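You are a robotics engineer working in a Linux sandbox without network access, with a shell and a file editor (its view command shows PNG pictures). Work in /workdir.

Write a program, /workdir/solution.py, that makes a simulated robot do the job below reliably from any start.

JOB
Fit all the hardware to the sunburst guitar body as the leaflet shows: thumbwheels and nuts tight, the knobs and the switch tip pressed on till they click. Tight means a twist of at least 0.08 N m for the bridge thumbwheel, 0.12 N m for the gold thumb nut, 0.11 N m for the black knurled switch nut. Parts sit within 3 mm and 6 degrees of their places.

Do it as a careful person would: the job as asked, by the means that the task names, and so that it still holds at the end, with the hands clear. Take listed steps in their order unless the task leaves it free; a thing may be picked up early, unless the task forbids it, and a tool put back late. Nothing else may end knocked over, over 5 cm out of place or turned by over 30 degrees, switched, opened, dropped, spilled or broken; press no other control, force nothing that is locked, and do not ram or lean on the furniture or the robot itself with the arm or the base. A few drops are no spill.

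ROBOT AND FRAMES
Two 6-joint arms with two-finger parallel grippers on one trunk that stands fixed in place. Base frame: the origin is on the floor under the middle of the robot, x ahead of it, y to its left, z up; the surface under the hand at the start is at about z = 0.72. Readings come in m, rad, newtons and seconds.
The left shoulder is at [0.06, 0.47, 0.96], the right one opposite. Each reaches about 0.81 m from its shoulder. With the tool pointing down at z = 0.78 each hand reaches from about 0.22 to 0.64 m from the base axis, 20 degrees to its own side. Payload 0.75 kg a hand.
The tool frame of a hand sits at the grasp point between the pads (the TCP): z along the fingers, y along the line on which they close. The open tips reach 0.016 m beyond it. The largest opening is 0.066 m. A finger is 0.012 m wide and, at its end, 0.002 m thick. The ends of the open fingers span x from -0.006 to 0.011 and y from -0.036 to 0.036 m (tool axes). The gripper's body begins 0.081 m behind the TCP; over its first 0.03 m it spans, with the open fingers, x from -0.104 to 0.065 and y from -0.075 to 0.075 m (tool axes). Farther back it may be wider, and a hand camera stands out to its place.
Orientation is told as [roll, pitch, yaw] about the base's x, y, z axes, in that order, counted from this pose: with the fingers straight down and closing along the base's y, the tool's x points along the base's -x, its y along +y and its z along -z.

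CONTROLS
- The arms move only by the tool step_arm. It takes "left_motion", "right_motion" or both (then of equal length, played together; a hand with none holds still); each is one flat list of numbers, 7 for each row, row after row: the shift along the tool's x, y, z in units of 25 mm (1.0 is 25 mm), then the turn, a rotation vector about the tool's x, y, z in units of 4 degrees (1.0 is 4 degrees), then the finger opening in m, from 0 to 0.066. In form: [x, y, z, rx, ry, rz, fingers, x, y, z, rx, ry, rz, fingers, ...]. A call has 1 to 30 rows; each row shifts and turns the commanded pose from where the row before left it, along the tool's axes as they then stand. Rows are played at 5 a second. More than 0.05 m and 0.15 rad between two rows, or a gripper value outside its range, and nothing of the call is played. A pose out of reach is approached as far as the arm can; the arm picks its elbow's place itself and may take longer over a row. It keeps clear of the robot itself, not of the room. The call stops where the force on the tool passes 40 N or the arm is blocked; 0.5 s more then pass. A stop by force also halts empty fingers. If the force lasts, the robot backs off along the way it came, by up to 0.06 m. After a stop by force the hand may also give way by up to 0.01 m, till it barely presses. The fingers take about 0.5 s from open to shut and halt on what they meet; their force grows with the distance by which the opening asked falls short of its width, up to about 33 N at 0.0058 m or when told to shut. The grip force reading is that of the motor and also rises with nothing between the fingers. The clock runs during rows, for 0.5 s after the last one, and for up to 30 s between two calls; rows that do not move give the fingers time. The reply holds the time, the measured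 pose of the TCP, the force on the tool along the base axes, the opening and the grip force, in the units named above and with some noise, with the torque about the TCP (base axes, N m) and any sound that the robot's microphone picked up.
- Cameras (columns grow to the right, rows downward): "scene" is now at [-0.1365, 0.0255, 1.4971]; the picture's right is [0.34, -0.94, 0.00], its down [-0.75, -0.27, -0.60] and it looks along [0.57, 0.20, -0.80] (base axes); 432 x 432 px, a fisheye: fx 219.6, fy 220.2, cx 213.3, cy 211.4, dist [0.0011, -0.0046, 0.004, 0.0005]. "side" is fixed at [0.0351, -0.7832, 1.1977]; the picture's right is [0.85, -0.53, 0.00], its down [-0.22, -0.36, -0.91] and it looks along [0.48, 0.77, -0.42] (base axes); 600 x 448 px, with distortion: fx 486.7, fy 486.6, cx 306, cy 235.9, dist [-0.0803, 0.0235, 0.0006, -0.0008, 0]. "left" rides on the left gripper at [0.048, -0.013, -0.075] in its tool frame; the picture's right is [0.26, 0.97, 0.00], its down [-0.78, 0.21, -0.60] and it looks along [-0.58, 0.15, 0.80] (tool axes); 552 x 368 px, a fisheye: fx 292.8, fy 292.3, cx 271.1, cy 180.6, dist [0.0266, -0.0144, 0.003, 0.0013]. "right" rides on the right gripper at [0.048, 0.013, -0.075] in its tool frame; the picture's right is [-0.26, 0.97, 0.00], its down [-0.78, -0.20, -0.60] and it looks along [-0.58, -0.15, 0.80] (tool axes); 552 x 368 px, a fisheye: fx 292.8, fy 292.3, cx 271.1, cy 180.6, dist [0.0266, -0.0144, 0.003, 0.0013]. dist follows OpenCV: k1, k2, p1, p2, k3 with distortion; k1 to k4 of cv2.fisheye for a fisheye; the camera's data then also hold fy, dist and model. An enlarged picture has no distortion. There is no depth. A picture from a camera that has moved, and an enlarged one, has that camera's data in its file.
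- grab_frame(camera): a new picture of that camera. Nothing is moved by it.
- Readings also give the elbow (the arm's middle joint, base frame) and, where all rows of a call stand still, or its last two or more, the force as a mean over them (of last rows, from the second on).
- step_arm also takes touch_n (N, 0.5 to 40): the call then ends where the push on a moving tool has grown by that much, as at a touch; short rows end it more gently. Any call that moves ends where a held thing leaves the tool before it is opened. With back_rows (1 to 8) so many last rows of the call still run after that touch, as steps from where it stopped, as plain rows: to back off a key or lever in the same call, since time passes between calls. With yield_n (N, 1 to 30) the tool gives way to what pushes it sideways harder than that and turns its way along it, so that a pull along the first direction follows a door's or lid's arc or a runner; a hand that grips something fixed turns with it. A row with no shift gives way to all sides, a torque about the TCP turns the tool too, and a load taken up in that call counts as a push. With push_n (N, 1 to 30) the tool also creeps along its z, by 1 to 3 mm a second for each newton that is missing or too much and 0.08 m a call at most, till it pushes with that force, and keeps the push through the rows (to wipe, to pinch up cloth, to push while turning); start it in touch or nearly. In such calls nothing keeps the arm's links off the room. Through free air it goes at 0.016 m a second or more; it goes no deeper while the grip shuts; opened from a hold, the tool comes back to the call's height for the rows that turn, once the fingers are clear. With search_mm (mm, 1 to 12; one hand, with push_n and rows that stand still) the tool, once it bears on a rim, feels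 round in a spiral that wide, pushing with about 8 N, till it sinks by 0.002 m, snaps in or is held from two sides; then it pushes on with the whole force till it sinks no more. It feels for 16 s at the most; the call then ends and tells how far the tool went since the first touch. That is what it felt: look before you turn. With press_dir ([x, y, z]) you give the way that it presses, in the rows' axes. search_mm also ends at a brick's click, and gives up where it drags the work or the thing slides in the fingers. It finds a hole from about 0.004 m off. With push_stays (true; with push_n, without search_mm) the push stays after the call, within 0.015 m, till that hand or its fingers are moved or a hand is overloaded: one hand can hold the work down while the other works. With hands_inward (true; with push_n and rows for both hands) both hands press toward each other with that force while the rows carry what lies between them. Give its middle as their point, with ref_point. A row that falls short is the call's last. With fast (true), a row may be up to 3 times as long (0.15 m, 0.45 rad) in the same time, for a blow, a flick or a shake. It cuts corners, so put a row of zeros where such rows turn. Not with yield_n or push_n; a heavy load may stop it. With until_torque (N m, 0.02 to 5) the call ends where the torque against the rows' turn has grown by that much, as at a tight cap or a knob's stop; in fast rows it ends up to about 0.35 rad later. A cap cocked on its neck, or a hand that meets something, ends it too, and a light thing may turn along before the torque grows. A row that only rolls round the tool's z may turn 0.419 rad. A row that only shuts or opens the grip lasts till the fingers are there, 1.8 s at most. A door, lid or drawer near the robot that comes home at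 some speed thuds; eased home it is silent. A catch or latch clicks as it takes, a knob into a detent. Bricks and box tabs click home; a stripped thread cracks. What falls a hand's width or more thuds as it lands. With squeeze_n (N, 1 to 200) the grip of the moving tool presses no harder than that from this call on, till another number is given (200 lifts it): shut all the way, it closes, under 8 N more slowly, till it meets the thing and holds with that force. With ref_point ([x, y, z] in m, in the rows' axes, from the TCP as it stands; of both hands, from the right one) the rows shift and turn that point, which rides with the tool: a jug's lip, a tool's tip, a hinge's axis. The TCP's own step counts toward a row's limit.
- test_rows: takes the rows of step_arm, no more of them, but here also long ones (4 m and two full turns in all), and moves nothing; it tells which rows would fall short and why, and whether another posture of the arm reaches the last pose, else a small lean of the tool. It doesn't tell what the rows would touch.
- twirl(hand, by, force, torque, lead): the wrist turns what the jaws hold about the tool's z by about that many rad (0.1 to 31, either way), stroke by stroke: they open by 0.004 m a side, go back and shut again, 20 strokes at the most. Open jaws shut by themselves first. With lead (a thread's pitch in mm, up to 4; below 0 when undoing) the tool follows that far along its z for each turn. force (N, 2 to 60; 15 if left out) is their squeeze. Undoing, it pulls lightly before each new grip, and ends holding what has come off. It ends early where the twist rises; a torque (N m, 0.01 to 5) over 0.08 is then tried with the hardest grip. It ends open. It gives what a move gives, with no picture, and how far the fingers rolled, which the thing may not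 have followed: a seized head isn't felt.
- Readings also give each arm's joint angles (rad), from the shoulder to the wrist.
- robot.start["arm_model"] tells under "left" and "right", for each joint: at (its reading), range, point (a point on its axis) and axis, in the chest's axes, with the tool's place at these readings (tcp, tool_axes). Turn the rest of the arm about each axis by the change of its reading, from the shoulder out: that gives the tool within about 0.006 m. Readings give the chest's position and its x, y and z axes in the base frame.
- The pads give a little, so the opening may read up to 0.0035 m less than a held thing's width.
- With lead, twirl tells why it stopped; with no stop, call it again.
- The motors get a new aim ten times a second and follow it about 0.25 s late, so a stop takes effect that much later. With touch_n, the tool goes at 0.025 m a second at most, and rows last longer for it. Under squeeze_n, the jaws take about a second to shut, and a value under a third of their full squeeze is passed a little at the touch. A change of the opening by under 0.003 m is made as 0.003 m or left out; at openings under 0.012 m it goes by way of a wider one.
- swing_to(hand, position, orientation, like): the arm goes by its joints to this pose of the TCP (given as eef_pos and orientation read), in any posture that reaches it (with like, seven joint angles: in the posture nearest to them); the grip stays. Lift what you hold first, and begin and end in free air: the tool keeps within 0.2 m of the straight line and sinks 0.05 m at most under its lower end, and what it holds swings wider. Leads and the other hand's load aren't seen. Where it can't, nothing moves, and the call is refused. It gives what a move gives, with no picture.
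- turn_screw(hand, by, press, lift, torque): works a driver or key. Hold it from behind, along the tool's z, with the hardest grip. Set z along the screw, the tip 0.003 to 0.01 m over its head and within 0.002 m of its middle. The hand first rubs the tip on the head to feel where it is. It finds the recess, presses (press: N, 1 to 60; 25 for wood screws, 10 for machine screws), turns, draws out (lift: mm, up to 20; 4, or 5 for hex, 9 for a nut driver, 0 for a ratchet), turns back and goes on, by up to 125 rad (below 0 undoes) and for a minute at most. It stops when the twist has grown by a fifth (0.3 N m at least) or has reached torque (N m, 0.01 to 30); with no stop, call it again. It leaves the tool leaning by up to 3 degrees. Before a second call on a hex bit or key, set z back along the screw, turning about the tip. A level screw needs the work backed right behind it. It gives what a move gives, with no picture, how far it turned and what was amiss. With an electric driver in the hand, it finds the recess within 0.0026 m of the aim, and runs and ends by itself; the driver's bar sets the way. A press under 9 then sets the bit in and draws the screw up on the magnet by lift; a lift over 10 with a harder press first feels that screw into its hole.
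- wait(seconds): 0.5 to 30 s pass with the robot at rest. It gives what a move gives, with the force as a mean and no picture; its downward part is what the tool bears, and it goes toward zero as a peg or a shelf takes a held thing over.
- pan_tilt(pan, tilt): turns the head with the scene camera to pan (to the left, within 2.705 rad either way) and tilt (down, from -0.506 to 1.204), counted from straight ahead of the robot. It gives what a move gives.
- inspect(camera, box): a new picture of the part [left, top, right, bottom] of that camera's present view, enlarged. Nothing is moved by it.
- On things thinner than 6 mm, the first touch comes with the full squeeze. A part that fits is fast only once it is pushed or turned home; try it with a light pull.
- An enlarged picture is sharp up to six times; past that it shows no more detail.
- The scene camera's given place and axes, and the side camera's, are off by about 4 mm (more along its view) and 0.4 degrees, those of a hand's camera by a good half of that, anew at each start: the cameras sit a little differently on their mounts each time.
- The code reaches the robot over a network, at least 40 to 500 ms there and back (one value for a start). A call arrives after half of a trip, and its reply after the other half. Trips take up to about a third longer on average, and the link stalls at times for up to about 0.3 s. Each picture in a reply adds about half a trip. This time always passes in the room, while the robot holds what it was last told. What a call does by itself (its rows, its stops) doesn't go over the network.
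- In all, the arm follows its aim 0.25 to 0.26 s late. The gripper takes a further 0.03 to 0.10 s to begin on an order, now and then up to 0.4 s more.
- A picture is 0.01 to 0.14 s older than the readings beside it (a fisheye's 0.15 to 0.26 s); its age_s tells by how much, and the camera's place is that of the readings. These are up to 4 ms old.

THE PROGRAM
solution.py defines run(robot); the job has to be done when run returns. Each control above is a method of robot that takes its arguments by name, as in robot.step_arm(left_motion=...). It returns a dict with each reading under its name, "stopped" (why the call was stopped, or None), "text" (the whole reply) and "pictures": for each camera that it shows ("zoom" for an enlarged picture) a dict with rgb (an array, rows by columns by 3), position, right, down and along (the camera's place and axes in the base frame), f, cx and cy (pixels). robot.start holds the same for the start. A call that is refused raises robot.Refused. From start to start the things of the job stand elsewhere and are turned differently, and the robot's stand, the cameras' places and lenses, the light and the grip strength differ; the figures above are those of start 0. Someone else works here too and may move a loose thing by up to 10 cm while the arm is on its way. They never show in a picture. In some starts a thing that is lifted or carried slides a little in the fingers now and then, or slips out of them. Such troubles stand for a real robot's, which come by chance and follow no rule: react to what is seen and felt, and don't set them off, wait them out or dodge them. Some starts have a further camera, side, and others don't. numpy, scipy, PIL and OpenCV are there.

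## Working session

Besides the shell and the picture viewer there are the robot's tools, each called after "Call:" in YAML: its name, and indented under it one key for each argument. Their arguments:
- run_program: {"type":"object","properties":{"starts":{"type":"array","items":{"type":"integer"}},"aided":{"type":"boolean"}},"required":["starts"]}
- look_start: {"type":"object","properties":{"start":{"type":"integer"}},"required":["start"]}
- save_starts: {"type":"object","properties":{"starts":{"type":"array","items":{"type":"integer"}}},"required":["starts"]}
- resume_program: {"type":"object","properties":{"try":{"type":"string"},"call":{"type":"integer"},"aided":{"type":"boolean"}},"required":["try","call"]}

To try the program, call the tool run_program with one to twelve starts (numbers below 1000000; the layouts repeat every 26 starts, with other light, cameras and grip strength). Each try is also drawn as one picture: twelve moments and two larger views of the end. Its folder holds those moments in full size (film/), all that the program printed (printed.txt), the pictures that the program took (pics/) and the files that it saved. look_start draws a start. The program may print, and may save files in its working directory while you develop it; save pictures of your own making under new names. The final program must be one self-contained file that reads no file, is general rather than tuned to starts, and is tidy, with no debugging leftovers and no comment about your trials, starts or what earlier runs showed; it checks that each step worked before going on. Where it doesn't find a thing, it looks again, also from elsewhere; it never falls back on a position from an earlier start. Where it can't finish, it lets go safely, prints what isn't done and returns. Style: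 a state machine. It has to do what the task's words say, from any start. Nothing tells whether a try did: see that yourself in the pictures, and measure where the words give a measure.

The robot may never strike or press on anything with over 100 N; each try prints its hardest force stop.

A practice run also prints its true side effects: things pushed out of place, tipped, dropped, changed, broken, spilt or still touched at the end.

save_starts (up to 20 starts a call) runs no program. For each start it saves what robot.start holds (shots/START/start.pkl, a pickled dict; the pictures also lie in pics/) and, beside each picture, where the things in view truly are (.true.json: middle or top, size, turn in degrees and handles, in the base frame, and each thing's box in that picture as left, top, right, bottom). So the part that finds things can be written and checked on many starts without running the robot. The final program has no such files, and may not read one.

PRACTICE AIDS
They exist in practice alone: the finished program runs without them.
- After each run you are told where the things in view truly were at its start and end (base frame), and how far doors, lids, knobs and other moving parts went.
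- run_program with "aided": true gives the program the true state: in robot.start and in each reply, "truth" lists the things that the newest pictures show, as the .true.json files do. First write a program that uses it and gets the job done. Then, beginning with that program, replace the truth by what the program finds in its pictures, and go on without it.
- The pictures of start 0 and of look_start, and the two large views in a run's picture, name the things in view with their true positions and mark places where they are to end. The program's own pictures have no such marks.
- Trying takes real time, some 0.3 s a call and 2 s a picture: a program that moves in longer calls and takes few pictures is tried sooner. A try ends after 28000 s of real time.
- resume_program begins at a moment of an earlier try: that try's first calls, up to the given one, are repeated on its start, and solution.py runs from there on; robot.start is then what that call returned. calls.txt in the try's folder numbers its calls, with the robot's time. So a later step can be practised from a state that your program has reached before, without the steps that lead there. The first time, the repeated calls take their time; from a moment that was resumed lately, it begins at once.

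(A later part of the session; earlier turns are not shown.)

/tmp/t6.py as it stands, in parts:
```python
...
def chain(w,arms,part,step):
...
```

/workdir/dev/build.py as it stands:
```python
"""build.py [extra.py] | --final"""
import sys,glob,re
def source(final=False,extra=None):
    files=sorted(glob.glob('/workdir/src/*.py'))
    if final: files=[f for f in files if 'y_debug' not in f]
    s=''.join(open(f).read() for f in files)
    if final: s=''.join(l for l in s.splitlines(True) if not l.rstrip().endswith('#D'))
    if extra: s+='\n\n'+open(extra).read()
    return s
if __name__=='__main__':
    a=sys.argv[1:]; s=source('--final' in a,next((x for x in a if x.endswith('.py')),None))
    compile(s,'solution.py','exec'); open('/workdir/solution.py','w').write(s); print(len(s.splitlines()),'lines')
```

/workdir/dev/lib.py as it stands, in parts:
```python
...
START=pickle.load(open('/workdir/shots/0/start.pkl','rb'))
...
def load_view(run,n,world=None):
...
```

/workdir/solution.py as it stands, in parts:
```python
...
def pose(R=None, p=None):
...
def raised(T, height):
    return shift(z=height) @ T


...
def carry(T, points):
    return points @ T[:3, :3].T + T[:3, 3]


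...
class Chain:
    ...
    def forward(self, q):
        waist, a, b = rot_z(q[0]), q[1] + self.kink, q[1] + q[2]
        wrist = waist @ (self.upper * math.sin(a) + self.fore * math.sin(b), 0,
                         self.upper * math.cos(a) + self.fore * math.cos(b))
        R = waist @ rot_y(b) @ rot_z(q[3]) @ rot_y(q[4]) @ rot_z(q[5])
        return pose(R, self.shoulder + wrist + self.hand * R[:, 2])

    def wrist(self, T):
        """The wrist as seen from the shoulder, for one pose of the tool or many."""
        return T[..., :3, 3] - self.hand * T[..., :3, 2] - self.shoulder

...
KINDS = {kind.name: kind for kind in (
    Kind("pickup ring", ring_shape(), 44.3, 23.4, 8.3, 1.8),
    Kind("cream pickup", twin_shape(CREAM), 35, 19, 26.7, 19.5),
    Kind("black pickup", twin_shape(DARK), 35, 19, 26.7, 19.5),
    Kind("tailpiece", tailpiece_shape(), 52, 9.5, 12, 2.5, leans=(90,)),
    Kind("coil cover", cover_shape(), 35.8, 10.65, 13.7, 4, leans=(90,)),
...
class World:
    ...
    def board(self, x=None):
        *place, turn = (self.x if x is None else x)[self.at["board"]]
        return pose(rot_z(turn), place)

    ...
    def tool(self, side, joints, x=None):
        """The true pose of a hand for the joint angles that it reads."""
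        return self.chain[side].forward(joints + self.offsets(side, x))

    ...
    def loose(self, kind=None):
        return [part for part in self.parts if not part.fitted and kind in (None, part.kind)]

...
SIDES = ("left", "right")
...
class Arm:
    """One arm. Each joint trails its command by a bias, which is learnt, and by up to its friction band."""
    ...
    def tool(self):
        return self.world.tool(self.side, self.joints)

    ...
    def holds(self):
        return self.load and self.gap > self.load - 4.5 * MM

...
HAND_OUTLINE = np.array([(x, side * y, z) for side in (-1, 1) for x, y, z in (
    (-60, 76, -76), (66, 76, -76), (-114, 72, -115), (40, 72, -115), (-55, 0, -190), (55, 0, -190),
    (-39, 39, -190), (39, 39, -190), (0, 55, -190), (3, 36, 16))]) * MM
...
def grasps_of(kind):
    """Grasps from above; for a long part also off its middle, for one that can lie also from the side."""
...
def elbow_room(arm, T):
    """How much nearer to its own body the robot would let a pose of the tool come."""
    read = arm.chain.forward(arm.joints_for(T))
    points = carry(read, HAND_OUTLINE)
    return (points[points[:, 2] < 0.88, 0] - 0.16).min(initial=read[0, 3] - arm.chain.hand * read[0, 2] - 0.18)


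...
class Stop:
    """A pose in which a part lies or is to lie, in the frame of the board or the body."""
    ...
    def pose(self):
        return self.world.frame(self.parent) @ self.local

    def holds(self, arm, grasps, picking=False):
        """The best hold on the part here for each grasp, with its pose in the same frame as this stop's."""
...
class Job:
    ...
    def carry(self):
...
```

Call:
run_program:
  starts: [188,214,191,217,186,190,176,178,179,181,173,177]

```text
start 188: the program ran to its end; ended at 631 s after 305 calls; force stops 0; side effects: gt knob2 is still touched; picture: runs/034_start188/film.png
truly, at the start (base frame, m): cream twin-coil pickup middle [0.618, 0.382, 0.742], turned -69.0 degrees; pickup ring middle [0.572, 0.46, 0.733], turned 79.0 degrees; black twin-coil pickup middle [0.525, 0.385, 0.742], turned -90.0 degrees; pickup ring middle [0.458, 0.48, 0.733], turned -11.0 degrees; narrow copper coil middle [0.366, 0.366, 0.742], turned -106.0 degrees; white coil cover middle [0.389, 0.45, 0.736], turned 8.0 degrees; six-saddle bridge middle [0.62, -0.24, 0.736], turned -90.0 degrees; gold tailpiece middle [0.638, -0.321, 0.735], turned -30.0 degrees; cream switch washer middle [0.435, -0.205, 0.738], turned -90.0 degrees; barrel jack middle [0.548, -0.344, 0.743], turned -79.0 degrees; bridge thumbwheel middle [0.466, -0.249, 0.732], turned 171.0 degrees; gold thumb nut middle [0.341, -0.224, 0.726], turned 48.0 degrees; bridge thumbwheel middle [0.492, -0.286, 0.732], turned -177.0 degrees; gold thumb nut middle [0.503, -0.357, 0.735], turned 35.0 degrees; amber speed knob middle [0.582, -0.199, 0.736], turned -174.0 degrees; amber speed knob middle [0.402, -0.264, 0.736], turned -57.0 degrees
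truly, at the end (base frame, m): cream twin-coil pickup middle [0.618, 0.382, 0.742], turned -69.0 degrees; pickup ring middle [0.572, 0.46, 0.733], turned 79.0 degrees; black twin-coil pickup middle [0.525, 0.385, 0.742], turned -90.0 degrees; pickup ring middle [0.458, 0.48, 0.733], turned -11.0 degrees; narrow copper coil middle [0.366, 0.366, 0.742], turned -106.0 degrees; white coil cover middle [0.389, 0.45, 0.736], turned 8.0 degrees; six-saddle bridge middle [0.62, -0.24, 0.736], turned -90.0 degrees; gold tailpiece middle [0.638, -0.321, 0.735], turned -30.0 degrees; cream switch washer middle [0.435, -0.205, 0.738], turned -90.0 degrees; barrel jack middle [0.548, -0.344, 0.743], turned -79.0 degrees; bridge thumbwheel middle [0.466, -0.249, 0.732], turned 171.0 degrees; gold thumb nut middle [0.341, -0.224, 0.726], turned 48.0 degrees; bridge thumbwheel middle [0.492, -0.286, 0.732], turned -177.0 degrees; gold thumb nut middle [0.503, -0.357, 0.735], turned 35.0 degrees; amber speed knob middle [0.432, 0.196, 0.784], turned -147.0 degrees; amber speed knob middle [0.436, 0.126, 0.784], turned -117.0 degrees
Fitted: amber knob
Fitted: amber knob
Fitted: black knob
time up

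start 214: the program ran to its end; ended at 638 s after 330 calls; force stops 0; side effects: none; picture: runs/034_start214/film.png
truly, at the start (base frame, m): cream twin-coil pickup middle [0.618, 0.382, 0.742], turned -69.0 degrees; pickup ring middle [0.572, 0.46, 0.733], turned 79.0 degrees; black twin-coil pickup middle [0.525, 0.385, 0.742], turned -90.0 degrees; pickup ring middle [0.458, 0.48, 0.733], turned -11.0 degrees; narrow copper coil middle [0.366, 0.366, 0.742], turned -106.0 degrees; white coil cover middle [0.389, 0.45, 0.736], turned 8.0 degrees; six-saddle bridge middle [0.62, -0.24, 0.736], turned -90.0 degrees; gold tailpiece middle [0.638, -0.321, 0.735], turned -30.0 degrees; cream switch washer middle [0.435, -0.205, 0.738], turned -90.0 degrees; barrel jack middle [0.548, -0.344, 0.743], turned -79.0 degrees; bridge thumbwheel middle [0.466, -0.249, 0.732], turned 171.0 degrees; gold thumb nut middle [0.341, -0.224, 0.726], turned 48.0 degrees; bridge thumbwheel middle [0.492, -0.286, 0.732], turned -177.0 degrees; gold thumb nut middle [0.503, -0.357, 0.735], turned 35.0 degrees; amber speed knob middle [0.582, -0.199, 0.736], turned -174.0 degrees; amber speed knob middle [0.402, -0.264, 0.736], turned -57.0 degrees
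truly, at the end (base frame, m): cream twin-coil pickup middle [0.618, 0.382, 0.742], turned -69.0 degrees; pickup ring middle [0.572, 0.46, 0.733], turned 79.0 degrees; black twin-coil pickup middle [0.525, 0.385, 0.742], turned -90.0 degrees; pickup ring middle [0.458, 0.48, 0.733], turned -11.0 degrees; narrow copper coil middle [0.366, 0.366, 0.742], turned -106.0 degrees; white coil cover middle [0.389, 0.45, 0.736], turned 8.0 degrees; six-saddle bridge middle [0.62, -0.24, 0.736], turned -90.0 degrees; gold tailpiece middle [0.638, -0.321, 0.735], turned -30.0 degrees; cream switch washer middle [0.435, -0.205, 0.738], turned -90.0 degrees; barrel jack middle [0.548, -0.344, 0.743], turned -79.0 degrees; bridge thumbwheel middle [0.466, -0.249, 0.732], turned 171.0 degrees; gold thumb nut middle [0.341, -0.224, 0.726], turned 48.0 degrees; bridge thumbwheel middle [0.492, -0.286, 0.732], turned -177.0 degrees; gold thumb nut middle [0.503, -0.357, 0.735], turned 35.0 degrees; amber speed knob middle [0.436, 0.126, 0.784], turned -149.0 degrees; amber speed knob middle [0.432, 0.196, 0.784], turned -47.0 degrees
Fitted: amber knob
Fitted: amber knob
Fitted: black knob
Fitted: black knob
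All the hardware is fitted.

start 191: the program ran to its end; ended at 527 s after 284 calls; force stops 0; side effects: none; picture: runs/034_start191/film.png
truly, at the start (base frame, m): cream twin-coil pickup middle [0.677, 0.264, 0.742], turned 146.0 degrees; pickup ring middle [0.69, 0.368, 0.733], turned -90.0 degrees; black twin-coil pickup middle [0.521, 0.263, 0.742], turned 156.0 degrees; pickup ring middle [0.534, 0.385, 0.733], turned 60.0 degrees; narrow copper coil middle [0.432, 0.252, 0.742], turned 95.0 degrees; white coil cover middle [0.419, 0.368, 0.736], turned -179.0 degrees; six-saddle bridge middle [0.67, -0.34, 0.736], turned -90.0 degrees; gold tailpiece middle [0.699, -0.397, 0.735], turned 126.0 degrees; cream switch washer middle [0.485, -0.305, 0.738], turned -90.0 degrees; barrel jack middle [0.585, -0.448, 0.743], turned -70.0 degrees; bridge thumbwheel middle [0.715, -0.298, 0.732], turned -97.0 degrees; gold thumb nut middle [0.424, -0.319, 0.735], turned -9.0 degrees; bridge thumbwheel middle [0.636, -0.3, 0.732], turned 24.0 degrees; gold thumb nut middle [0.665, -0.479, 0.735], turned -18.0 degrees; amber speed knob middle [0.496, -0.373, 0.736], turned 70.0 degrees; amber speed knob middle [0.439, -0.375, 0.736], turned 162.0 degrees
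truly, at the end (base frame, m): cream twin-coil pickup middle [0.677, 0.264, 0.742], turned 146.0 degrees; pickup ring middle [0.69, 0.368, 0.733], turned -90.0 degrees; black twin-coil pickup middle [0.521, 0.263, 0.742], turned 156.0 degrees; pickup ring middle [0.534, 0.385, 0.733], turned 60.0 degrees; narrow copper coil middle [0.432, 0.252, 0.742], turned 95.0 degrees; white coil cover middle [0.419, 0.368, 0.736], turned -179.0 degrees; six-saddle bridge middle [0.67, -0.34, 0.736], turned -90.0 degrees; gold tailpiece middle [0.699, -0.397, 0.735], turned 126.0 degrees; cream switch washer middle [0.485, -0.305, 0.738], turned -90.0 degrees; barrel jack middle [0.585, -0.448, 0.743], turned -70.0 degrees; bridge thumbwheel middle [0.715, -0.298, 0.732], turned -97.0 degrees; gold thumb nut middle [0.424, -0.319, 0.735], turned -9.0 degrees; bridge thumbwheel middle [0.636, -0.3, 0.732], turned 24.0 degrees; gold thumb nut middle [0.665, -0.479, 0.735], turned -18.0 degrees; amber speed knob middle [0.481, 0.094, 0.784], turned 157.0 degrees; amber speed knob middle [0.486, 0.024, 0.784], turned 63.0 degrees
Fitted: amber knob
Fitted: amber knob
Fitted: black knob
Fitted: black knob
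All the hardware is fitted.

start 217: the simulator could not run this start; take another

start 186: the simulator could not run this start; take another

start 190: the program ran to its end; ended at 600 s after 270 calls; force stops 0; side effects: gt knob3 is still touched; picture: runs/034_start190/film.png
truly, at the start (base frame, m): cream twin-coil pickup middle [0.64, 0.285, 0.742], turned -90.0 degrees; pickup ring middle [0.64, 0.368, 0.733], turned -90.0 degrees; black twin-coil pickup middle [0.433, 0.238, 0.742], turned -89.0 degrees; pickup ring middle [0.504, 0.373, 0.733], turned -19.0 degrees; narrow copper coil middle [0.401, 0.305, 0.742], turned 119.0 degrees; white coil cover middle [0.514, 0.259, 0.736], turned -38.0 degrees; six-saddle bridge middle [0.62, -0.34, 0.736], turned -90.0 degrees; gold tailpiece middle [0.659, -0.413, 0.735], turned -13.0 degrees; cream switch washer middle [0.435, -0.305, 0.738], turned -90.0 degrees; barrel jack middle [0.608, -0.453, 0.743], turned -173.0 degrees; bridge thumbwheel middle [0.332, -0.398, 0.723], turned 138.0 degrees; gold thumb nut middle [0.553, -0.295, 0.735], turned -90.0 degrees; bridge thumbwheel middle [0.497, -0.395, 0.732], turned -113.0 degrees; gold thumb nut middle [0.426, -0.475, 0.735], turned -128.0 degrees; amber speed knob middle [0.34, -0.301, 0.732], turned 109.0 degrees; amber speed knob middle [0.427, -0.419, 0.736], turned 52.0 degrees
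truly, at the end (base frame, m): cream twin-coil pickup middle [0.64, 0.285, 0.742], turned -90.0 degrees; pickup ring middle [0.64, 0.368, 0.733], turned -90.0 degrees; black twin-coil pickup middle [0.433, 0.238, 0.742], turned -89.0 degrees; pickup ring middle [0.504, 0.373, 0.733], turned -19.0 degrees; narrow copper coil middle [0.401, 0.305, 0.742], turned 119.0 degrees; white coil cover middle [0.514, 0.259, 0.736], turned -39.0 degrees; six-saddle bridge middle [0.62, -0.34, 0.736], turned -90.0 degrees; gold tailpiece middle [0.659, -0.413, 0.735], turned -14.0 degrees; cream switch washer middle [0.435, -0.305, 0.738], turned -90.0 degrees; barrel jack middle [0.608, -0.453, 0.743], turned -173.0 degrees; bridge thumbwheel middle [0.332, -0.398, 0.723], turned 138.0 degrees; gold thumb nut middle [0.553, -0.295, 0.735], turned -90.0 degrees; bridge thumbwheel middle [0.497, -0.395, 0.732], turned -113.0 degrees; gold thumb nut middle [0.426, -0.475, 0.735], turned -128.0 degrees; amber speed knob middle [0.432, 0.094, 0.784], turned -9.0 degrees; amber speed knob middle [0.437, 0.024, 0.784], turned 138.0 degrees
Fitted: amber knob
Fitted: amber knob
Fitted: black knob
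time up

start 176: the program ran to its end; ended at 627 s after 353 calls; force stops 0; side effects: none; picture: runs/034_start176/film.png
truly, at the start (base frame, m): cream twin-coil pickup middle [0.657, 0.342, 0.742], turned 33.0 degrees; pickup ring middle [0.64, 0.418, 0.733], turned -90.0 degrees; black twin-coil pickup middle [0.548, 0.322, 0.742], turned 161.0 degrees; pickup ring middle [0.525, 0.418, 0.733], turned -90.0 degrees; narrow copper coil middle [0.395, 0.304, 0.742], turned 110.0 degrees; white coil cover middle [0.435, 0.398, 0.736], turned 5.0 degrees; six-saddle bridge middle [0.62, -0.29, 0.736], turned -90.0 degrees; gold tailpiece middle [0.62, -0.365, 0.735], turned -90.0 degrees; cream switch washer middle [0.435, -0.255, 0.738], turned -90.0 degrees; barrel jack middle [0.41, -0.391, 0.743], turned -30.0 degrees; bridge thumbwheel middle [0.537, -0.267, 0.732], turned -144.0 degrees; gold thumb nut middle [0.337, -0.298, 0.726], turned -65.0 degrees; bridge thumbwheel middle [0.365, -0.261, 0.732], turned 96.0 degrees; gold thumb nut middle [0.472, -0.391, 0.735], turned 144.0 degrees; amber speed knob middle [0.33, -0.347, 0.732], turned -82.0 degrees; amber speed knob middle [0.425, -0.371, 0.736], turned 4.0 degrees
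truly, at the end (base frame, m): cream twin-coil pickup middle [0.657, 0.342, 0.742], turned 33.0 degrees; pickup ring middle [0.64, 0.418, 0.733], turned -90.0 degrees; black twin-coil pickup middle [0.548, 0.322, 0.742], turned 161.0 degrees; pickup ring middle [0.525, 0.418, 0.733], turned -90.0 degrees; narrow copper coil middle [0.395, 0.304, 0.742], turned 110.0 degrees; white coil cover middle [0.435, 0.398, 0.736], turned 5.0 degrees; six-saddle bridge middle [0.62, -0.29, 0.736], turned -90.0 degrees; gold tailpiece middle [0.62, -0.365, 0.735], turned -90.0 degrees; cream switch washer middle [0.435, -0.255, 0.738], turned -90.0 degrees; barrel jack middle [0.41, -0.391, 0.743], turned -30.0 degrees; bridge thumbwheel middle [0.537, -0.267, 0.732], turned -144.0 degrees; gold thumb nut middle [0.337, -0.298, 0.726], turned -65.0 degrees; bridge thumbwheel middle [0.365, -0.261, 0.732], turned 96.0 degrees; gold thumb nut middle [0.472, -0.391, 0.735], turned 144.0 degrees; amber speed knob middle [0.433, 0.145, 0.784], turned -143.0 degrees; amber speed knob middle [0.437, 0.075, 0.784], turned 3.0 degrees
Fitted: amber knob
Fitted: amber knob
Fitted: black knob
Fitted: black knob
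All the hardware is fitted.

start 178: the program ran to its end; ended at 620 s after 329 calls; force stops 0; side effects: gt knob3 is still touched; picture: runs/034_start178/film.png
truly, at the start (base frame, m): cream twin-coil pickup middle [0.64, 0.385, 0.742], turned -90.0 degrees; pickup ring middle [0.64, 0.468, 0.733], turned -90.0 degrees; black twin-coil pickup middle [0.374, 0.39, 0.742], turned 7.0 degrees; pickup ring middle [0.525, 0.468, 0.733], turned -90.0 degrees; narrow copper coil middle [0.45, 0.35, 0.742], turned 15.0 degrees; white coil cover middle [0.581, 0.359, 0.736], turned -1.0 degrees; six-saddle bridge middle [0.333, -0.247, 0.727], turned -2.0 degrees; gold tailpiece middle [0.62, -0.315, 0.735], turned -90.0 degrees; cream switch washer middle [0.435, -0.205, 0.738], turned -90.0 degrees; barrel jack middle [0.435, -0.349, 0.743], turned -90.0 degrees; bridge thumbwheel middle [0.637, -0.258, 0.732], turned 63.0 degrees; gold thumb nut middle [0.464, -0.264, 0.735], turned -17.0 degrees; bridge thumbwheel middle [0.432, -0.273, 0.732], turned -177.0 degrees; gold thumb nut middle [0.591, -0.355, 0.735], turned 104.0 degrees; amber speed knob middle [0.593, -0.265, 0.736], turned 27.0 degrees; amber speed knob middle [0.482, -0.301, 0.736], turned 83.0 degrees
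truly, at the end (base frame, m): cream twin-coil pickup middle [0.64, 0.385, 0.742], turned -90.0 degrees; pickup ring middle [0.64, 0.468, 0.733], turned -90.0 degrees; black twin-coil pickup middle [0.374, 0.39, 0.742], turned 7.0 degrees; pickup ring middle [0.525, 0.468, 0.733], turned -90.0 degrees; narrow copper coil middle [0.45, 0.35, 0.742], turned 15.0 degrees; white coil cover middle [0.581, 0.359, 0.736], turned -1.0 degrees; six-saddle bridge middle [0.333, -0.247, 0.727], turned -2.0 degrees; gold tailpiece middle [0.62, -0.315, 0.735], turned -90.0 degrees; cream switch washer middle [0.435, -0.205, 0.738], turned -90.0 degrees; barrel jack middle [0.435, -0.349, 0.743], turned -90.0 degrees; gold thumb nut middle [0.464, -0.264, 0.735], turned -17.0 degrees; bridge thumbwheel middle [0.432, -0.273, 0.732], turned -177.0 degrees; gold thumb nut middle [0.591, -0.355, 0.735], turned 103.0 degrees; amber speed knob middle [0.433, 0.195, 0.784], turned 112.0 degrees; amber speed knob middle [0.437, 0.125, 0.784], turned 115.0 degrees; black speed knob middle [0.392, 0.152, 0.784], turned -59.0 degrees
Fitted: amber knob
Fitted: amber knob
Fitted: black knob
time up

start 179: the program ran to its end; ended at 600 s after 339 calls; force stops 0; side effects: none; picture: runs/034_start179/film.png
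truly, at the start (base frame, m): cream twin-coil pickup middle [0.565, 0.409, 0.742], turned -170.0 degrees; pickup ring middle [0.59, 0.518, 0.733], turned -90.0 degrees; black twin-coil pickup middle [0.406, 0.418, 0.742], turned 150.0 degrees; pickup ring middle [0.475, 0.518, 0.733], turned -90.0 degrees; narrow copper coil middle [0.317, 0.415, 0.742], turned -135.0 degrees; white coil cover middle [0.396, 0.526, 0.736], turned 179.0 degrees; six-saddle bridge middle [0.57, -0.19, 0.736], turned -90.0 degrees; gold tailpiece middle [0.57, -0.265, 0.735], turned -90.0 degrees; cream switch washer middle [0.385, -0.155, 0.738], turned -90.0 degrees; barrel jack middle [0.479, -0.299, 0.743], turned 65.0 degrees; bridge thumbwheel middle [0.391, -0.197, 0.732], turned 73.0 degrees; gold thumb nut middle [0.486, -0.155, 0.735], turned 77.0 degrees; bridge thumbwheel middle [0.423, -0.261, 0.732], turned -63.0 degrees; gold thumb nut middle [0.557, -0.32, 0.735], turned -80.0 degrees; amber speed knob middle [0.335, -0.155, 0.736], turned -90.0 degrees; amber speed knob middle [0.308, -0.199, 0.736], turned 3.0 degrees
truly, at the end (base frame, m): cream twin-coil pickup middle [0.565, 0.409, 0.742], turned -170.0 degrees; pickup ring middle [0.59, 0.518, 0.733], turned -90.0 degrees; black twin-coil pickup middle [0.406, 0.418, 0.742], turned 150.0 degrees; pickup ring middle [0.475, 0.518, 0.733], turned -90.0 degrees; narrow copper coil middle [0.317, 0.415, 0.742], turned -135.0 degrees; white coil cover middle [0.396, 0.526, 0.736], turned 179.0 degrees; six-saddle bridge middle [0.57, -0.19, 0.736], turned -90.0 degrees; gold tailpiece middle [0.57, -0.265, 0.735], turned -90.0 degrees; cream switch washer middle [0.385, -0.155, 0.738], turned -90.0 degrees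; barrel jack middle [0.479, -0.299, 0.743], turned 65.0 degrees; bridge thumbwheel middle [0.391, -0.197, 0.732], turned 73.0 degrees; gold thumb nut middle [0.486, -0.155, 0.735], turned 77.0 degrees; bridge thumbwheel middle [0.423, -0.261, 0.732], turned -63.0 degrees; gold thumb nut middle [0.557, -0.32, 0.735], turned -80.0 degrees; amber speed knob middle [0.383, 0.245, 0.784], turned -42.0 degrees; amber speed knob middle [0.387, 0.175, 0.784], turned 39.0 degrees
Fitted: amber knob
Fitted: amber knob
Fitted: black knob
Fitted: black knob
All the hardware is fitted.

start 181: the program ran to its end; ended at 367 s after 189 calls; force stops 0; side effects: none; picture: runs/034_start181/film.png
truly, at the start (base frame, m): cream twin-coil pickup middle [0.49, 0.435, 0.742], turned -90.0 degrees; pickup ring middle [0.49, 0.518, 0.733], turned -90.0 degrees; black twin-coil pickup middle [0.407, 0.461, 0.742], turned -90.0 degrees; pickup ring middle [0.375, 0.518, 0.733], turned -90.0 degrees; narrow copper coil middle [0.331, 0.442, 0.742], turned -146.0 degrees; white coil cover middle [0.243, 0.487, 0.736], turned 53.0 degrees; six-saddle bridge middle [0.473, -0.173, 0.736], turned -87.0 degrees; gold tailpiece middle [0.51, -0.262, 0.735], turned 132.0 degrees; cream switch washer middle [0.285, -0.155, 0.738], turned -90.0 degrees; barrel jack middle [0.42, -0.288, 0.743], turned 11.0 degrees; bridge thumbwheel middle [0.301, -0.188, 0.732], turned 158.0 degrees; gold thumb nut middle [0.38, -0.26, 0.735], turned -67.0 degrees; bridge thumbwheel middle [0.397, -0.18, 0.732], turned -135.0 degrees; gold thumb nut middle [0.218, -0.342, 0.727], turned 176.0 degrees; amber speed knob middle [0.235, -0.155, 0.736], turned -90.0 degrees; amber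 speed knob middle [0.187, -0.204, 0.727], turned 122.0 degrees
truly, at the end (base frame, m): cream twin-coil pickup middle [0.49, 0.435, 0.742], turned -90.0 degrees; pickup ring middle [0.49, 0.518, 0.733], turned -90.0 degrees; black twin-coil pickup middle [0.407, 0.461, 0.742], turned -90.0 degrees; pickup ring middle [0.375, 0.518, 0.733], turned -90.0 degrees; narrow copper coil middle [0.331, 0.442, 0.742], turned -146.0 degrees; white coil cover middle [0.243, 0.487, 0.736], turned 53.0 degrees; six-saddle bridge middle [0.473, -0.173, 0.736], turned -87.0 degrees; gold tailpiece middle [0.51, -0.262, 0.735], turned 132.0 degrees; cream switch washer middle [0.285, -0.155, 0.738], turned -90.0 degrees; barrel jack middle [0.42, -0.288, 0.743], turned 11.0 degrees; bridge thumbwheel middle [0.301, -0.188, 0.732], turned 158.0 degrees; gold thumb nut middle [0.38, -0.26, 0.735], turned -67.0 degrees; bridge thumbwheel middle [0.397, -0.18, 0.732], turned -135.0 degrees; gold thumb nut middle [0.218, -0.342, 0.727], turned 176.0 degrees; amber speed knob middle [0.287, 0.175, 0.784], turned -43.0 degrees; amber speed knob middle [0.187, -0.204, 0.727], turned 122.0 degrees
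Fitted: amber knob
amber knob: the hand is held up
amber knob: stopped in row 2 (right hand): the arm was blocked (hand on the robot's body); the commanded pose is now the measured one
amber knob: row 1 steps farther than a row can; nothing moved
amber knob: row 1 steps farther than a row can; nothing moved
amber knob: row 1 steps farther than a row can; nothing moved
amber knob: row 1 steps farther than a row can; nothing moved
amber knob: row 1 steps farther than a row can; nothing moved
amber knob: row 1 steps farther than a row can; nothing moved
amber knob: row 1 steps farther than a row can; nothing moved
amber knob: row 1 steps farther than a row can; nothing moved
amber knob: row 1 steps farther than a row can; nothing moved
amber knob: row 1 steps farther than a row can; nothing moved
amber knob: row 1 steps farther than a row can; nothing moved
amber knob: row 1 steps farther than a row can; nothing moved
amber knob: row 1 steps farther than a row can; nothing moved
amber knob: row 1 steps farther than a row can; nothing moved
amber knob: row 1 steps farther than a row can; nothing moved
amber knob: row 1 steps farther than a row can; nothing moved
amber knob: row 1 steps farther than a row can; nothing moved
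Not done: amber knob, black knob, black knob
amber knob: row 1 steps farther than a row can; nothing moved

start 173: the program ran to its end; ended at 558 s after 308 calls; force stops 0; side effects: none; picture: runs/034_start173/film.png
truly, at the start (base frame, m): cream twin-coil pickup middle [0.69, 0.335, 0.742], turned -90.0 degrees; pickup ring middle [0.69, 0.418, 0.733], turned -90.0 degrees; black twin-coil pickup middle [0.593, 0.332, 0.742], turned 67.0 degrees; pickup ring middle [0.503, 0.419, 0.733], turned -80.0 degrees; narrow copper coil middle [0.527, 0.311, 0.742], turned -7.0 degrees; white coil cover middle [0.398, 0.415, 0.736], turned 47.0 degrees; six-saddle bridge middle [0.67, -0.29, 0.736], turned -90.0 degrees; gold tailpiece middle [0.67, -0.365, 0.735], turned -90.0 degrees; cream switch washer middle [0.485, -0.255, 0.738], turned -90.0 degrees; barrel jack middle [0.61, -0.415, 0.743], turned 69.0 degrees; bridge thumbwheel middle [0.535, -0.255, 0.732], turned -90.0 degrees; gold thumb nut middle [0.579, -0.258, 0.735], turned 94.0 degrees; bridge thumbwheel middle [0.432, -0.362, 0.732], turned -97.0 degrees; gold thumb nut middle [0.491, -0.392, 0.735], turned -49.0 degrees; amber speed knob middle [0.435, -0.255, 0.736], turned -90.0 degrees; amber speed knob middle [0.577, -0.315, 0.736], turned -3.0 degrees
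truly, at the end (base frame, m): cream twin-coil pickup middle [0.69, 0.335, 0.742], turned -90.0 degrees; pickup ring middle [0.69, 0.418, 0.733], turned -90.0 degrees; black twin-coil pickup middle [0.593, 0.332, 0.742], turned 67.0 degrees; pickup ring middle [0.503, 0.419, 0.733], turned -80.0 degrees; narrow copper coil middle [0.527, 0.311, 0.742], turned -7.0 degrees; white coil cover middle [0.397, 0.415, 0.736], turned 46.0 degrees; six-saddle bridge middle [0.67, -0.29, 0.736], turned -90.0 degrees; gold tailpiece middle [0.67, -0.365, 0.735], turned -90.0 degrees; cream switch washer middle [0.485, -0.255, 0.738], turned -90.0 degrees; barrel jack middle [0.61, -0.415, 0.743], turned 69.0 degrees; bridge thumbwheel middle [0.535, -0.255, 0.732], turned -90.0 degrees; gold thumb nut middle [0.579, -0.258, 0.735], turned 94.0 degrees; bridge thumbwheel middle [0.432, -0.362, 0.732], turned -97.0 degrees; gold thumb nut middle [0.491, -0.392, 0.735], turned -49.0 degrees; amber speed knob middle [0.486, 0.074, 0.784], turned 64.0 degrees; amber speed knob middle [0.482, 0.144, 0.784], turned 41.0 degrees
Fitted: amber knob
Fitted: amber knob
Fitted: black knob
Fitted: black knob
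All the hardware is fitted.

start 177: the simulator could not run this start; take another
```

```bash
cd /workdir; awk '/^STATE NEXT amber/{f=1} f' runs/034_start181/log.txt | grep -v "^  update\|^picture" | cut -c1-260 | head -42; grep -m1 "^STOCK" runs/034_start181/log.txt | cut -c1-400; tail -32 runs/034_start181/calls.txt | head -14 | cut -c1-400; for s in 188 190 178; do grep "^STATE\|^LYING" runs/034_start$s/log.txt | tail -5 | cut -c1-100; done; cat /tmp/det026.txt /tmp/det025.txt | cut -c1-130 | grep "^02"; pkill -f dev/det.py
```

```text
STATE NEXT amber knob tries 2 real 1494 cpu 119 pic 54
STATE PLAN amber knob tries 0 real 1494 cpu 119 pic 54
PLAN amber knob right from board [-188.1 -323.3   -9.3] lean 0.652 cost 2.33 7.44 tilt 35 exact True skew 0 gap 35.8 arc 0
STATE PICK amber knob tries 1 real 1494 cpu 119 pic 54
L t 258 rows 20 miss [  3.5  -3.9  -0.9 -27.6 -10.6 -19.7] F [ 0.3  0.1 -2.2] Mz 0.04 gap 29.9 grip 0.1   
L t 260 rows 1 miss [  1.4  -1.7   1.1  -9.2 -10.2  -2.2] F [3.7 2.6 1.4] Mz -0.02 gap 29.9 grip 0   
R t 265 rows 19 miss [  0.9   2.5   0.9  -1.8 -29.1  10. ] F [ 0.  -1.3  0.8] Mz -0.02 gap 35.4 grip 0   
R t 266 rows 6 miss [  0.7   2.2  71.9  -2.7 -27.2   8.6] F [-1.7  0.1  1.1] Mz -0.01 gap 35.4 grip 0   right hand out of reach, approached as far as the arm can: row 1 (row 1: the arm would meet the robot's body; short by 0.008 m and 0.0 rad)
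LYING amber knob board 0 True 1.01 1.01 [  0.1  -0.7   0.3 -17.2  -2.1  -0.1] edge 1 toward 0.00742
R t 270 rows 14 miss [ -4.4  -1.1  97.3  -3.5 -21.   12.1] F [0.9 0.5 5.2] Mz 0.05 gap 35.4 grip 0.1   right hand out of reach, approached as far as the arm can: row 6 (row 6: the arm would meet the robot's body; short by 0.007 m and 0.0 rad)
R t 273 rows 15 miss [ -6.5  -3.8  99.2  -6.6 -20.6  19.3] F [0.5 1.2 4.9] Mz 0.12 gap 35.4 grip 0.1   right hand out of reach, approached as far as the arm can: row 10 (row 10: the arm would meet the robot's body; short by 0.007 m and 0.0 rad)
R t 277 rows 15 miss [ -7.3  -6.4  99.2  -4.1 -20.4  20.8] F [1.3 0.9 7.2] Mz 0.05 gap 35.2 grip 0.1   right hand out of reach, approached as far as the arm can: row 11 (row 11: the arm would meet the robot's body; short by 0.008 m and 0.0 rad)
R t 280 rows 15 miss [ -7.7  -9.5 100.5 -15.6 -29.5  18.2] F [-0.2  2.2  2.2] Mz 0.00 gap 35.4 grip 0   right hand out of reach, approached as far as the arm can: row 11 (row 11: the arm would meet the robot's body; short by 0.008 m and 0.0 rad)
R t 283 rows 15 miss [ -9.6 -13.6 101.6 -18.1 -27.7  20.9] F [1.2 1.3 4.5] Mz 0.09 gap 35.4 grip 0.5   right hand out of reach, approached as far as the arm can: row 11 (row 11: the arm would meet the robot's body; short by 0.007 m and 0.0 rad)
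R t 286 rows 15 miss [-10.5 -17.2 102.5 -17.5 -35.8  19.1] F [1.4 1.5 4.1] Mz 0.06 gap 35.4 grip 0.2   right hand out of reach, approached as far as the arm can: row 11 (row 11: the arm would meet the robot's body; short by 0.007 m and 0.0 rad)
R t 289 rows 16 miss [-11.5 -20.7 103.6 -22.7 -43.3  16.1] F [0.7 0.4 3.7] Mz 0.05 gap 35.4 grip 0.1   right hand out of reach, approached as far as the arm can: row 11 (row 11: the arm would meet the robot's body; short by 0.004 m and 0.0 rad)
R t 293 rows 16 miss [-11.9 -25.9 103.6 -31.7 -44.6  17.4] F [1.5 1.3 4.9] Mz 0.08 gap 35.4 grip 0.1   right hand out of reach, approached as far as the arm can: row 12 (row 12: the arm would meet the robot's body; short by 0.009 m and 0.0 rad)
R t 296 rows 16 miss [-14.4 -30.9 104.  -39.5 -51.   25.1] F [2.4 1.3 3.9] Mz 0.01 gap 35.4 grip 0.1   right hand out of reach, approached as far as the arm can: row 12 (row 12: the arm would meet the robot's body; short by 0.009 m and 0.0 rad)
R t 300 rows 16 miss [-15.9 -35.5 103.2 -42.6 -50.9  28.6] F [5.6 4.2 7.2] Mz 0.05 gap 35.4 grip 0   right hand out of reach, approached as far as the arm can: row 12 (row 12: the arm would meet the robot's body; short by 0.009 m and 0.0 rad)
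grasp miss [-16.9 -36.  111.9]
R t 304 rows 17 miss [-18.5 -41.6 112.4 -58.3 -58.6  31. ] F [5.6 5.2 5.2] Mz -0.03 gap 35.6 grip 0.4   right hand out of reach, approached as far as the arm can: row 12 (row 12: the arm would meet the robot's body; short by 0.01 m and 0.0 rad)
R t 308 rows 18 miss [-22.1 -51.2 112.9 -70.9 -64.3  41.9] F [5.5 5.7 4.4] Mz 0.01 gap 35.6 grip 0.7   right hand out of reach, approached as far as the arm can: row 13 (row 13: the arm would meet the robot's body; short by 0.008 m and 0.0 rad)
R t 311 rows 18 miss [-25.5 -59.4 113.5 -84.2 -76.2  50. ] F [5.4 5.7 7. ] Mz -0.02 gap 35.6 grip 0.4   right hand out of reach, approached as far as the arm can: row 12 (row 12: the arm would meet the robot's body; short by 0.004 m and 0.0 rad)
R t 315 rows 19 miss [ -29.9  -71.   114.1 -104.5  -82.2   62.7] F [6.4 4.8 4.5] Mz -0.04 gap 35.4 grip 0.5   right hand out of reach, approached as far as the arm can: row 14 (row 14: the arm would meet the robot's body; short by 0.009 m and 0.0 rad)
R t 319 rows 20 miss [ -36.1  -85.2  114.7 -125.3  -92.6   88.6] F [5.8 4.9 5. ] Mz -0.04 gap 35.4 grip 0.2   right hand out of reach, approached as far as the arm can: row 15 (row 15: the arm would meet the robot's body; short by 0.01 m and 0.017 rad)
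R t 323 rows 21 miss [ -49.  -108.   116.1 -157.6 -108.2  110.8] F [4.2 5.8 2.5] Mz -0.01 gap 35.4 grip 0.8   right hand out of reach, approached as far as the arm can: row 15 (row 15: the arm would meet the robot's body; short by 0.004 m and 0.0 rad)
R t 328 rows 23 miss [ -75.1 -147.6  118.2 -218.3 -117.2  164. ] F [ 2.1  3.2 -2.6] Mz -0.03 gap 35.4 grip 0.1   right hand out of reach, approached as far as the arm can: row 17 (row 17: the arm would meet the robot's body; short by 0.01 m and 0.017 rad)
R t 331 rows 28 miss [ -63.7 -148.9  126.5 -229.3 -124.5  194.4] F [ 2.6  3.5 -2.4] Mz -0.03 gap 35.4 grip 0   right hand out of reach, approached as far as the arm can: row 10 (row 10: the arm would meet the robot's body; short by 0.005 m and 0.0 rad)
R t 332 rows 28 miss [ -46.4 -122.1  117.8 -194.3 -130.1  194. ] F [-2.3 -3.1  1. ] Mz 0.04 gap 35.4 grip 0.1   right hand out of reach, approached as far as the arm can: row 1 (row 1: the arm would meet the robot's body; short by 0.009 m and 0.017 rad)
R t 333 rows 28 miss [ -45.9 -121.6  117.6 -192.8 -127.7  191.1] F [-2.5 -1.7  1.8] Mz 0.02 gap 35.4 grip 0.1   
R t 334 rows 24 miss [ -45.6 -121.4  117.7 -192.7 -129.   192. ] F [-2.8 -2.7  1.1] Mz 0.04 gap 35.4 grip 0.1   right hand out of reach, approached as far as the arm can: row 1 (row 1: the arm would meet the robot's body; short by 0.042 m and 0.052 rad)
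MISHAP PICK the hand is held up
STATE RECOVER amber knob tries 2 real 1590 cpu 120 pic 57
R t 336 rows 0 touch  F [-1.1 -2.4  3.6] Mz 0.04 gap 43.1 grip 0   
R t 337 rows 5 miss [ -0.    0.3 -30.    1.7   0.2  -1. ] F [-2.1 -2.9  2.5] Mz 0.07 gap 43.1 grip 0.1   right hand out of reach, approached as far as the arm can: row 1 (row 1: the arm would meet the robot's body; short by 0.042 m and 0.052 rad)
STATE SEARCH amber knob tries 3 real 1593 cpu 120 pic 57
R t 338 rows 8 miss [ -71.2 -155.2  -91.8 -268.   162.5  132. ] F [-1.8 -3.6  3. ] Mz 0.03 gap 65.8 grip 0.1 stopped in row 2 (right hand): the arm was blocked (hand on the robot's body); the commanded pose is now the measured one  right hand out of reach, app
MISHAP SEARCH stopped in row 2 (right hand): the arm was blocked (hand on the robot's body); the commanded pose is now the measured one
STATE RECOVER amber knob tries 4 real 1595 cpu 120 pic 57
R t 339 rows 0 touch  F [-2.3 -3.5  2.2] Mz 0.08 gap 65.8 grip 0   
MISHAP RECOVER row 1 steps farther than a row can; nothing moved
STATE RECOVER amber knob tries 5 real 1597 cpu 120 pic 57
STOCK 20 switch tip boa [  -6 -341    5] 89 q0.84; black knob boa [  -1 -459    3] 86 q0.76; bridge boa [  98 -293    0] 0 q0.61; thumb nut boa [-157 -456   -1] 89 q0.59
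140 304.1 s step_arm
141 307.7 s step_arm
142 311.4 s step_arm
143 315.2 s step_arm
144 319.2 s step_arm
145 323.2 s step_arm
146 327.5 s step_arm
147 331.0 s step_arm
148 332.2 s step_arm
149 333.3 s step_arm
150 334.5 s step_arm
151 335.6 s step_arm
152 336.8 s step_arm
153 338.0 s step_arm
LYING black knob board 0 True 0.839 0.839 [ -0.3  -0.8   0.6 -25.2  33.9 -12.1] edge 1 toward 0.0047
STATE CARRY black knob tries 1 real 2223 cpu 124 pic 120
STATE PLAN black knob tries 1 real 2263 cpu 124 pic 123
STATE PICK black knob tries 2 real 2263 cpu 124 pic 123
LYING black knob body 0 True 0.794 0.794 [ 0.4  1.6  0.1  2.4  2.9 -0. ] edge 0 toward 0.0926
STATE PLAN black knob tries 1 real 2202 cpu 127 pic 105
STATE PICK black knob tries 2 real 2202 cpu 127 pic 105
LYING black knob body 0 True 0.845 0.845 [ 0.8  1.1  0.4 -3.8  2.3 -0. ] edge 0 toward 0.0287
STATE CARRY black knob tries 2 real 2246 cpu 127 pic 109
STATE INSERT black knob tries 2 real 2248 cpu 128 pic 110
LYING black knob body 0 True 0.681 0.681 [-1.5  0.2  0.2 10.9  6.1  0. ] edge 0 toward 0.201
LYING black knob body 0.1 True 0.455 0.455 [ -2.2   0.5  -0.9 -13.8 -32.    0. ] edge 0 toward 0.337
STATE CARRY black knob tries 3 real 2229 cpu 132 pic 124
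STATE INSERT black knob tries 3 real 2231 cpu 132 pic 125
STATE PRESS black knob tries 3 real 2281 cpu 133 pic 133
026_start29 20 206 208 s 0 20 thumb nut [-2.  0.  1.] 14/0 q0.67;
026_start28 20 210 212 s 0 20
026_start30 20 66 871 s 1 24
026_start32 20 68 873 s 2 53
026_start33 20 32 34 s 0 20
026_start34 20 31 32 s 0 20
026_start35 20 33 34 s 0 20
026_start36 20 30 41 s 1 31
026_start37 20 31 33 s 0 20
026_start38 20 33 61 s 2 49
026_start39 20 31 48 s 1 38
026_start55 20 28 42 s 1 39
025_start29 14 24 40 s 5 14 cream pickup - None/0 qNone; pickup ring - None/0 qNone; black pickup - None/0 qNone; pickup ring - No
025_start28 14 24 40 s 5 15 cream pickup - None/0 qNone; pickup ring - None/0 qNone; black pickup - None/0 qNone; pickup ring - No
025_start32 14 28 52 s 6 22 cream pickup - None/0 qNone; pickup ring - None/0 qNone; black pickup - None/0 qNone; pickup ring - No
025_start30 14 29 58 s 6 29 cream pickup - None/0 qNone; pickup ring - None/0 qNone; black pickup - None/0 qNone; pickup ring - No
025_start33 14 27 43 s 5 14 cream pickup - None/0 qNone; pickup ring - None/0 qNone; black pickup - None/0 qNone; pickup ring - No
025_start34 14 25 40 s 5 14 cream pickup - None/0 qNone; pickup ring - None/0 qNone; black pickup - None/0 qNone; pickup ring - No
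025_start35 14 24 37 s 5 14 cream pickup - None/0 qNone; pickup ring - None/0 qNone; black pickup - None/0 qNone; pickup ring - No
025_start36 14 23 44 s 6 27 cream pickup - None/0 qNone; pickup ring - None/0 qNone; black pickup - None/0 qNone; pickup ring - No
025_start37 14 21 36 s 5 14 cream pickup - None/0 qNone; pickup ring - None/0 qNone; black pickup - None/0 qNone; pickup ring - No
025_start38 14 24 64 s 7 53 cream pickup - None/0 qNone; pickup ring - None/0 qNone; black pickup - None/0 qNone; pickup ring - No
025_start55 14 24 49 s 6 32 cream pickup - None/0 qNone; pickup ring - None/0 qNone; black pickup - None/0 qNone; pickup ring - No
025_start56 14 31 58 s 7 30 cream pickup - None/0 qNone; pickup ring - None/0 qNone; black pickup - None/0 qNone; pickup ring - No
```

```bash
cd /workdir; sed -n '/^class Chain/,$p' src/b_geometry.py; grep -n -A8 "def park_pose" src/*.py
```

```text
class Chain:
    """Closed-form kinematics of one arm: waist, shoulder, elbow and a three-axis wrist."""

    def __init__(self, model, chest):
        joints = [0, 1, 3, 4, 5, 6]
        points = np.array(model["point"])[joints] + chest
        self.shoulder = points[1]
        self.upper = np.linalg.norm(points[2] - points[1])
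        self.fore = np.linalg.norm(points[4] - points[2])
        self.hand = np.linalg.norm(np.array(model["tcp"]) + chest - points[4])
        self.kink = math.atan2(0.05955, 0.3)
        self.range = np.array(model["range"])[joints]

    def forward(self, q):
        waist, a, b = rot_z(q[0]), q[1] + self.kink, q[1] + q[2]
        wrist = waist @ (self.upper * math.sin(a) + self.fore * math.sin(b), 0,
                         self.upper * math.cos(a) + self.fore * math.cos(b))
        R = waist @ rot_y(b) @ rot_z(q[3]) @ rot_y(q[4]) @ rot_z(q[5])
        return pose(R, self.shoulder + wrist + self.hand * R[:, 2])

    def wrist(self, T):
        """The wrist as seen from the shoulder, for one pose of the tool or many."""
        return T[..., :3, 3] - self.hand * T[..., :3, 2] - self.shoulder

    def stretch(self, T):
        return np.linalg.norm(self.wrist(T), axis=-1)

    def inverse(self, T):
        """Joint angles for one pose of the tool or many; beyond its reach the arm is stretched."""
        x, y, z = np.moveaxis(self.wrist(T), -1, 0)
        out, waist = np.hypot(x, y), np.arctan2(y, x)
        cosine = (out * out + z * z - self.upper ** 2 - self.fore ** 2) / (2 * self.upper * self.fore)
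        bend = np.arccos(np.clip(cosine, -1, 0.9999))
        a = np.arctan2(out, z) - np.arctan2(self.fore * np.sin(bend), self.upper + self.fore * np.cos(bend))
        c, s, cw, sw = (turn(angle)[..., None] for angle in (a + bend, waist) for turn in (np.cos, np.sin))
        level, across = cw * T[..., 0, :3] + sw * T[..., 1, :3], cw * T[..., 1, :3] - sw * T[..., 0, :3]
        under, along = c * level - s * T[..., 2, :3], s * level + c * T[..., 2, :3]
        return np.stack([waist, a - self.kink, bend + self.kink, np.arctan2(across[..., 2], under[..., 2]),
                         np.arccos(np.clip(along[..., 2], -1, 1)), np.arctan2(along[..., 1], -along[..., 0])], -1)
src/i_survey.py:51:def park_pose(arm):
src/i_survey.py-52-    return hand_pose((0.33, math.copysign(0.62, arm.chain.shoulder[1]), 1.03), 0.0)
src/i_survey.py-53-
src/i_survey.py-54-
src/i_survey.py-55-def calibrate(arm):
src/i_survey.py-56-    """Learns an arm's joint offsets and its camera's mount from the fingers and the body."""
src/i_survey.py-57-    world, own = arm.world, math.copysign(1, arm.chain.shoulder[1])
src/i_survey.py-58-    seen, views = 0, []
src/i_survey.py-59-    for place, distance, turn, tilt in (((0, 0.07), 0.34, 0, 0), ((-0.02, 0.05), 0.27, 70, -10),
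```

```bash
cd /workdir; grep -l "test_rows" dev/*.py runs/*/solution.py 2>/dev/null | head -5; grep -h -i -m2 "would fall\|posture\|fall short\|reach" runs/0[01]*/printed.txt runs/0[01]*/log.txt 2>/dev/null | cut -c1-420 | sort | uniq | awk 'NR%12==1' | head -8; echo; grep -c "out of reach" runs/033*/log.txt runs/034*/log.txt | grep -v ":0"; grep -h "out of reach" runs/033*/log.txt | cut -c1-260 | head -5
cat > /tmp/r3.py <<'E'
exec(open('/workdir/dev/lib.py').read())
np.set_printoptions(precision=3)
class R: start=START
v,w=load_view('034_start181',55); arms=[Arm(R,w,s) for s in SIDES]; arm=arms[1]; w.joints=v.all_joints; arm.joints=v.all_joints['right']; 
T=arm.tool(); read=arm.chain.forward(arm.joints); print('true',T[:3,3],'z',T[:3,2],'x',T[:3,0],'\nread',read[:3,3],'joints',arm.joints,'room',elbow_room(arm,T),'wrist',arm.chain.wrist(read)+arm.chain.shoulder)
print(carry(read,HAND_OUTLINE))
part=min(w.loose(KINDS['amber knob']),key=lambda p:p.local[0,3]); st=Stop(w,part,part.parent,part.local)
for a in arms:
  for h in st.holds(a,grasps_of(part.kind),True):
    if h.cost<12:
        G=w.board()@h.pose@h.grasp.tool; print(a.side,'%.1f'%h.cost,'z',G[:3,2],'x',G[:3,0],'room %.3f %.3f'%(elbow_room(a,G),elbow_room(a,raised(G,.1))),'wrist',a.chain.wrist(G)+a.chain.shoulder,h.grasp.exact)
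E
python3 /tmp/r3.py
```

```text
runs/017_start0/solution.py
runs/017_start1/solution.py
runs/017_start10/solution.py
runs/017_start12/solution.py
runs/017_start13/solution.py
L t 212 rows 7 miss [-0.9  0.5  6.6  5.3  1.3 -2.2] F [ 0.8 -0.3  2.8] Mz 0.08 gap 33.5   left hand out of reach, approached as far as the arm can: row 6 (row 6: the arm would meet the robot's body; short by 0.004 m and 0.0 rad)

runs/034_start181/log.txt:23
true [ 0.312 -0.174  1.067] z [ 0.042 -0.043 -0.998] x [-0.996 -0.077 -0.039] 
read [ 0.306 -0.177  1.067] joints [ 0.874  0.087  1.439 -0.     1.629  0.87 ] room 0.1272885471846658 wrist [ 0.307 -0.175  1.267]
[[ 0.366 -0.252  1.143]
 [ 0.24  -0.252  1.145]
 [ 0.421 -0.247  1.182]
 [ 0.267 -0.248  1.183]
 [ 0.362 -0.175  1.257]
 [ 0.252 -0.175  1.258]
 [ 0.346 -0.214  1.257]
 [ 0.268 -0.214  1.258]
 [ 0.307 -0.23   1.258]
 [ 0.303 -0.213  1.052]
 [ 0.366 -0.1    1.142]
 [ 0.24  -0.1    1.143]
 [ 0.42  -0.103  1.18 ]
 [ 0.266 -0.104  1.182]
 [ 0.362 -0.175  1.257]
 [ 0.252 -0.175  1.258]
 [ 0.346 -0.136  1.256]
 [ 0.268 -0.136  1.257]
 [ 0.307 -0.12   1.256]
 [ 0.302 -0.141  1.051]]
right 8.4 z [-0.46  -0.047 -0.887] x [ 0.88   0.107 -0.462] room 0.012 0.021 wrist [ 0.282 -0.192  0.916] True
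right 2.8 z [-0.55  -0.058 -0.833] x [ 0.827  0.101 -0.552] room 0.023 0.021 wrist [ 0.301 -0.19   0.905] True
right 3.5 z [-0.633 -0.068 -0.771] x [ 0.765  0.095 -0.637] room 0.023 0.021 wrist [ 0.319 -0.187  0.892] True
right 5.2 z [-0.71  -0.077 -0.7  ] x [ 0.695  0.087 -0.714] room 0.023 0.021 wrist [ 0.335 -0.185  0.878] True
right 7.3 z [-0.46  -0.047 -0.887] x [-0.88  -0.107  0.462] room 0.013 0.021 wrist [ 0.287 -0.191  0.913] True
right 2.3 z [-0.564 -0.059 -0.824] x [-0.818 -0.1    0.567] room 0.023 0.021 wrist [ 0.309 -0.189  0.899] True
```

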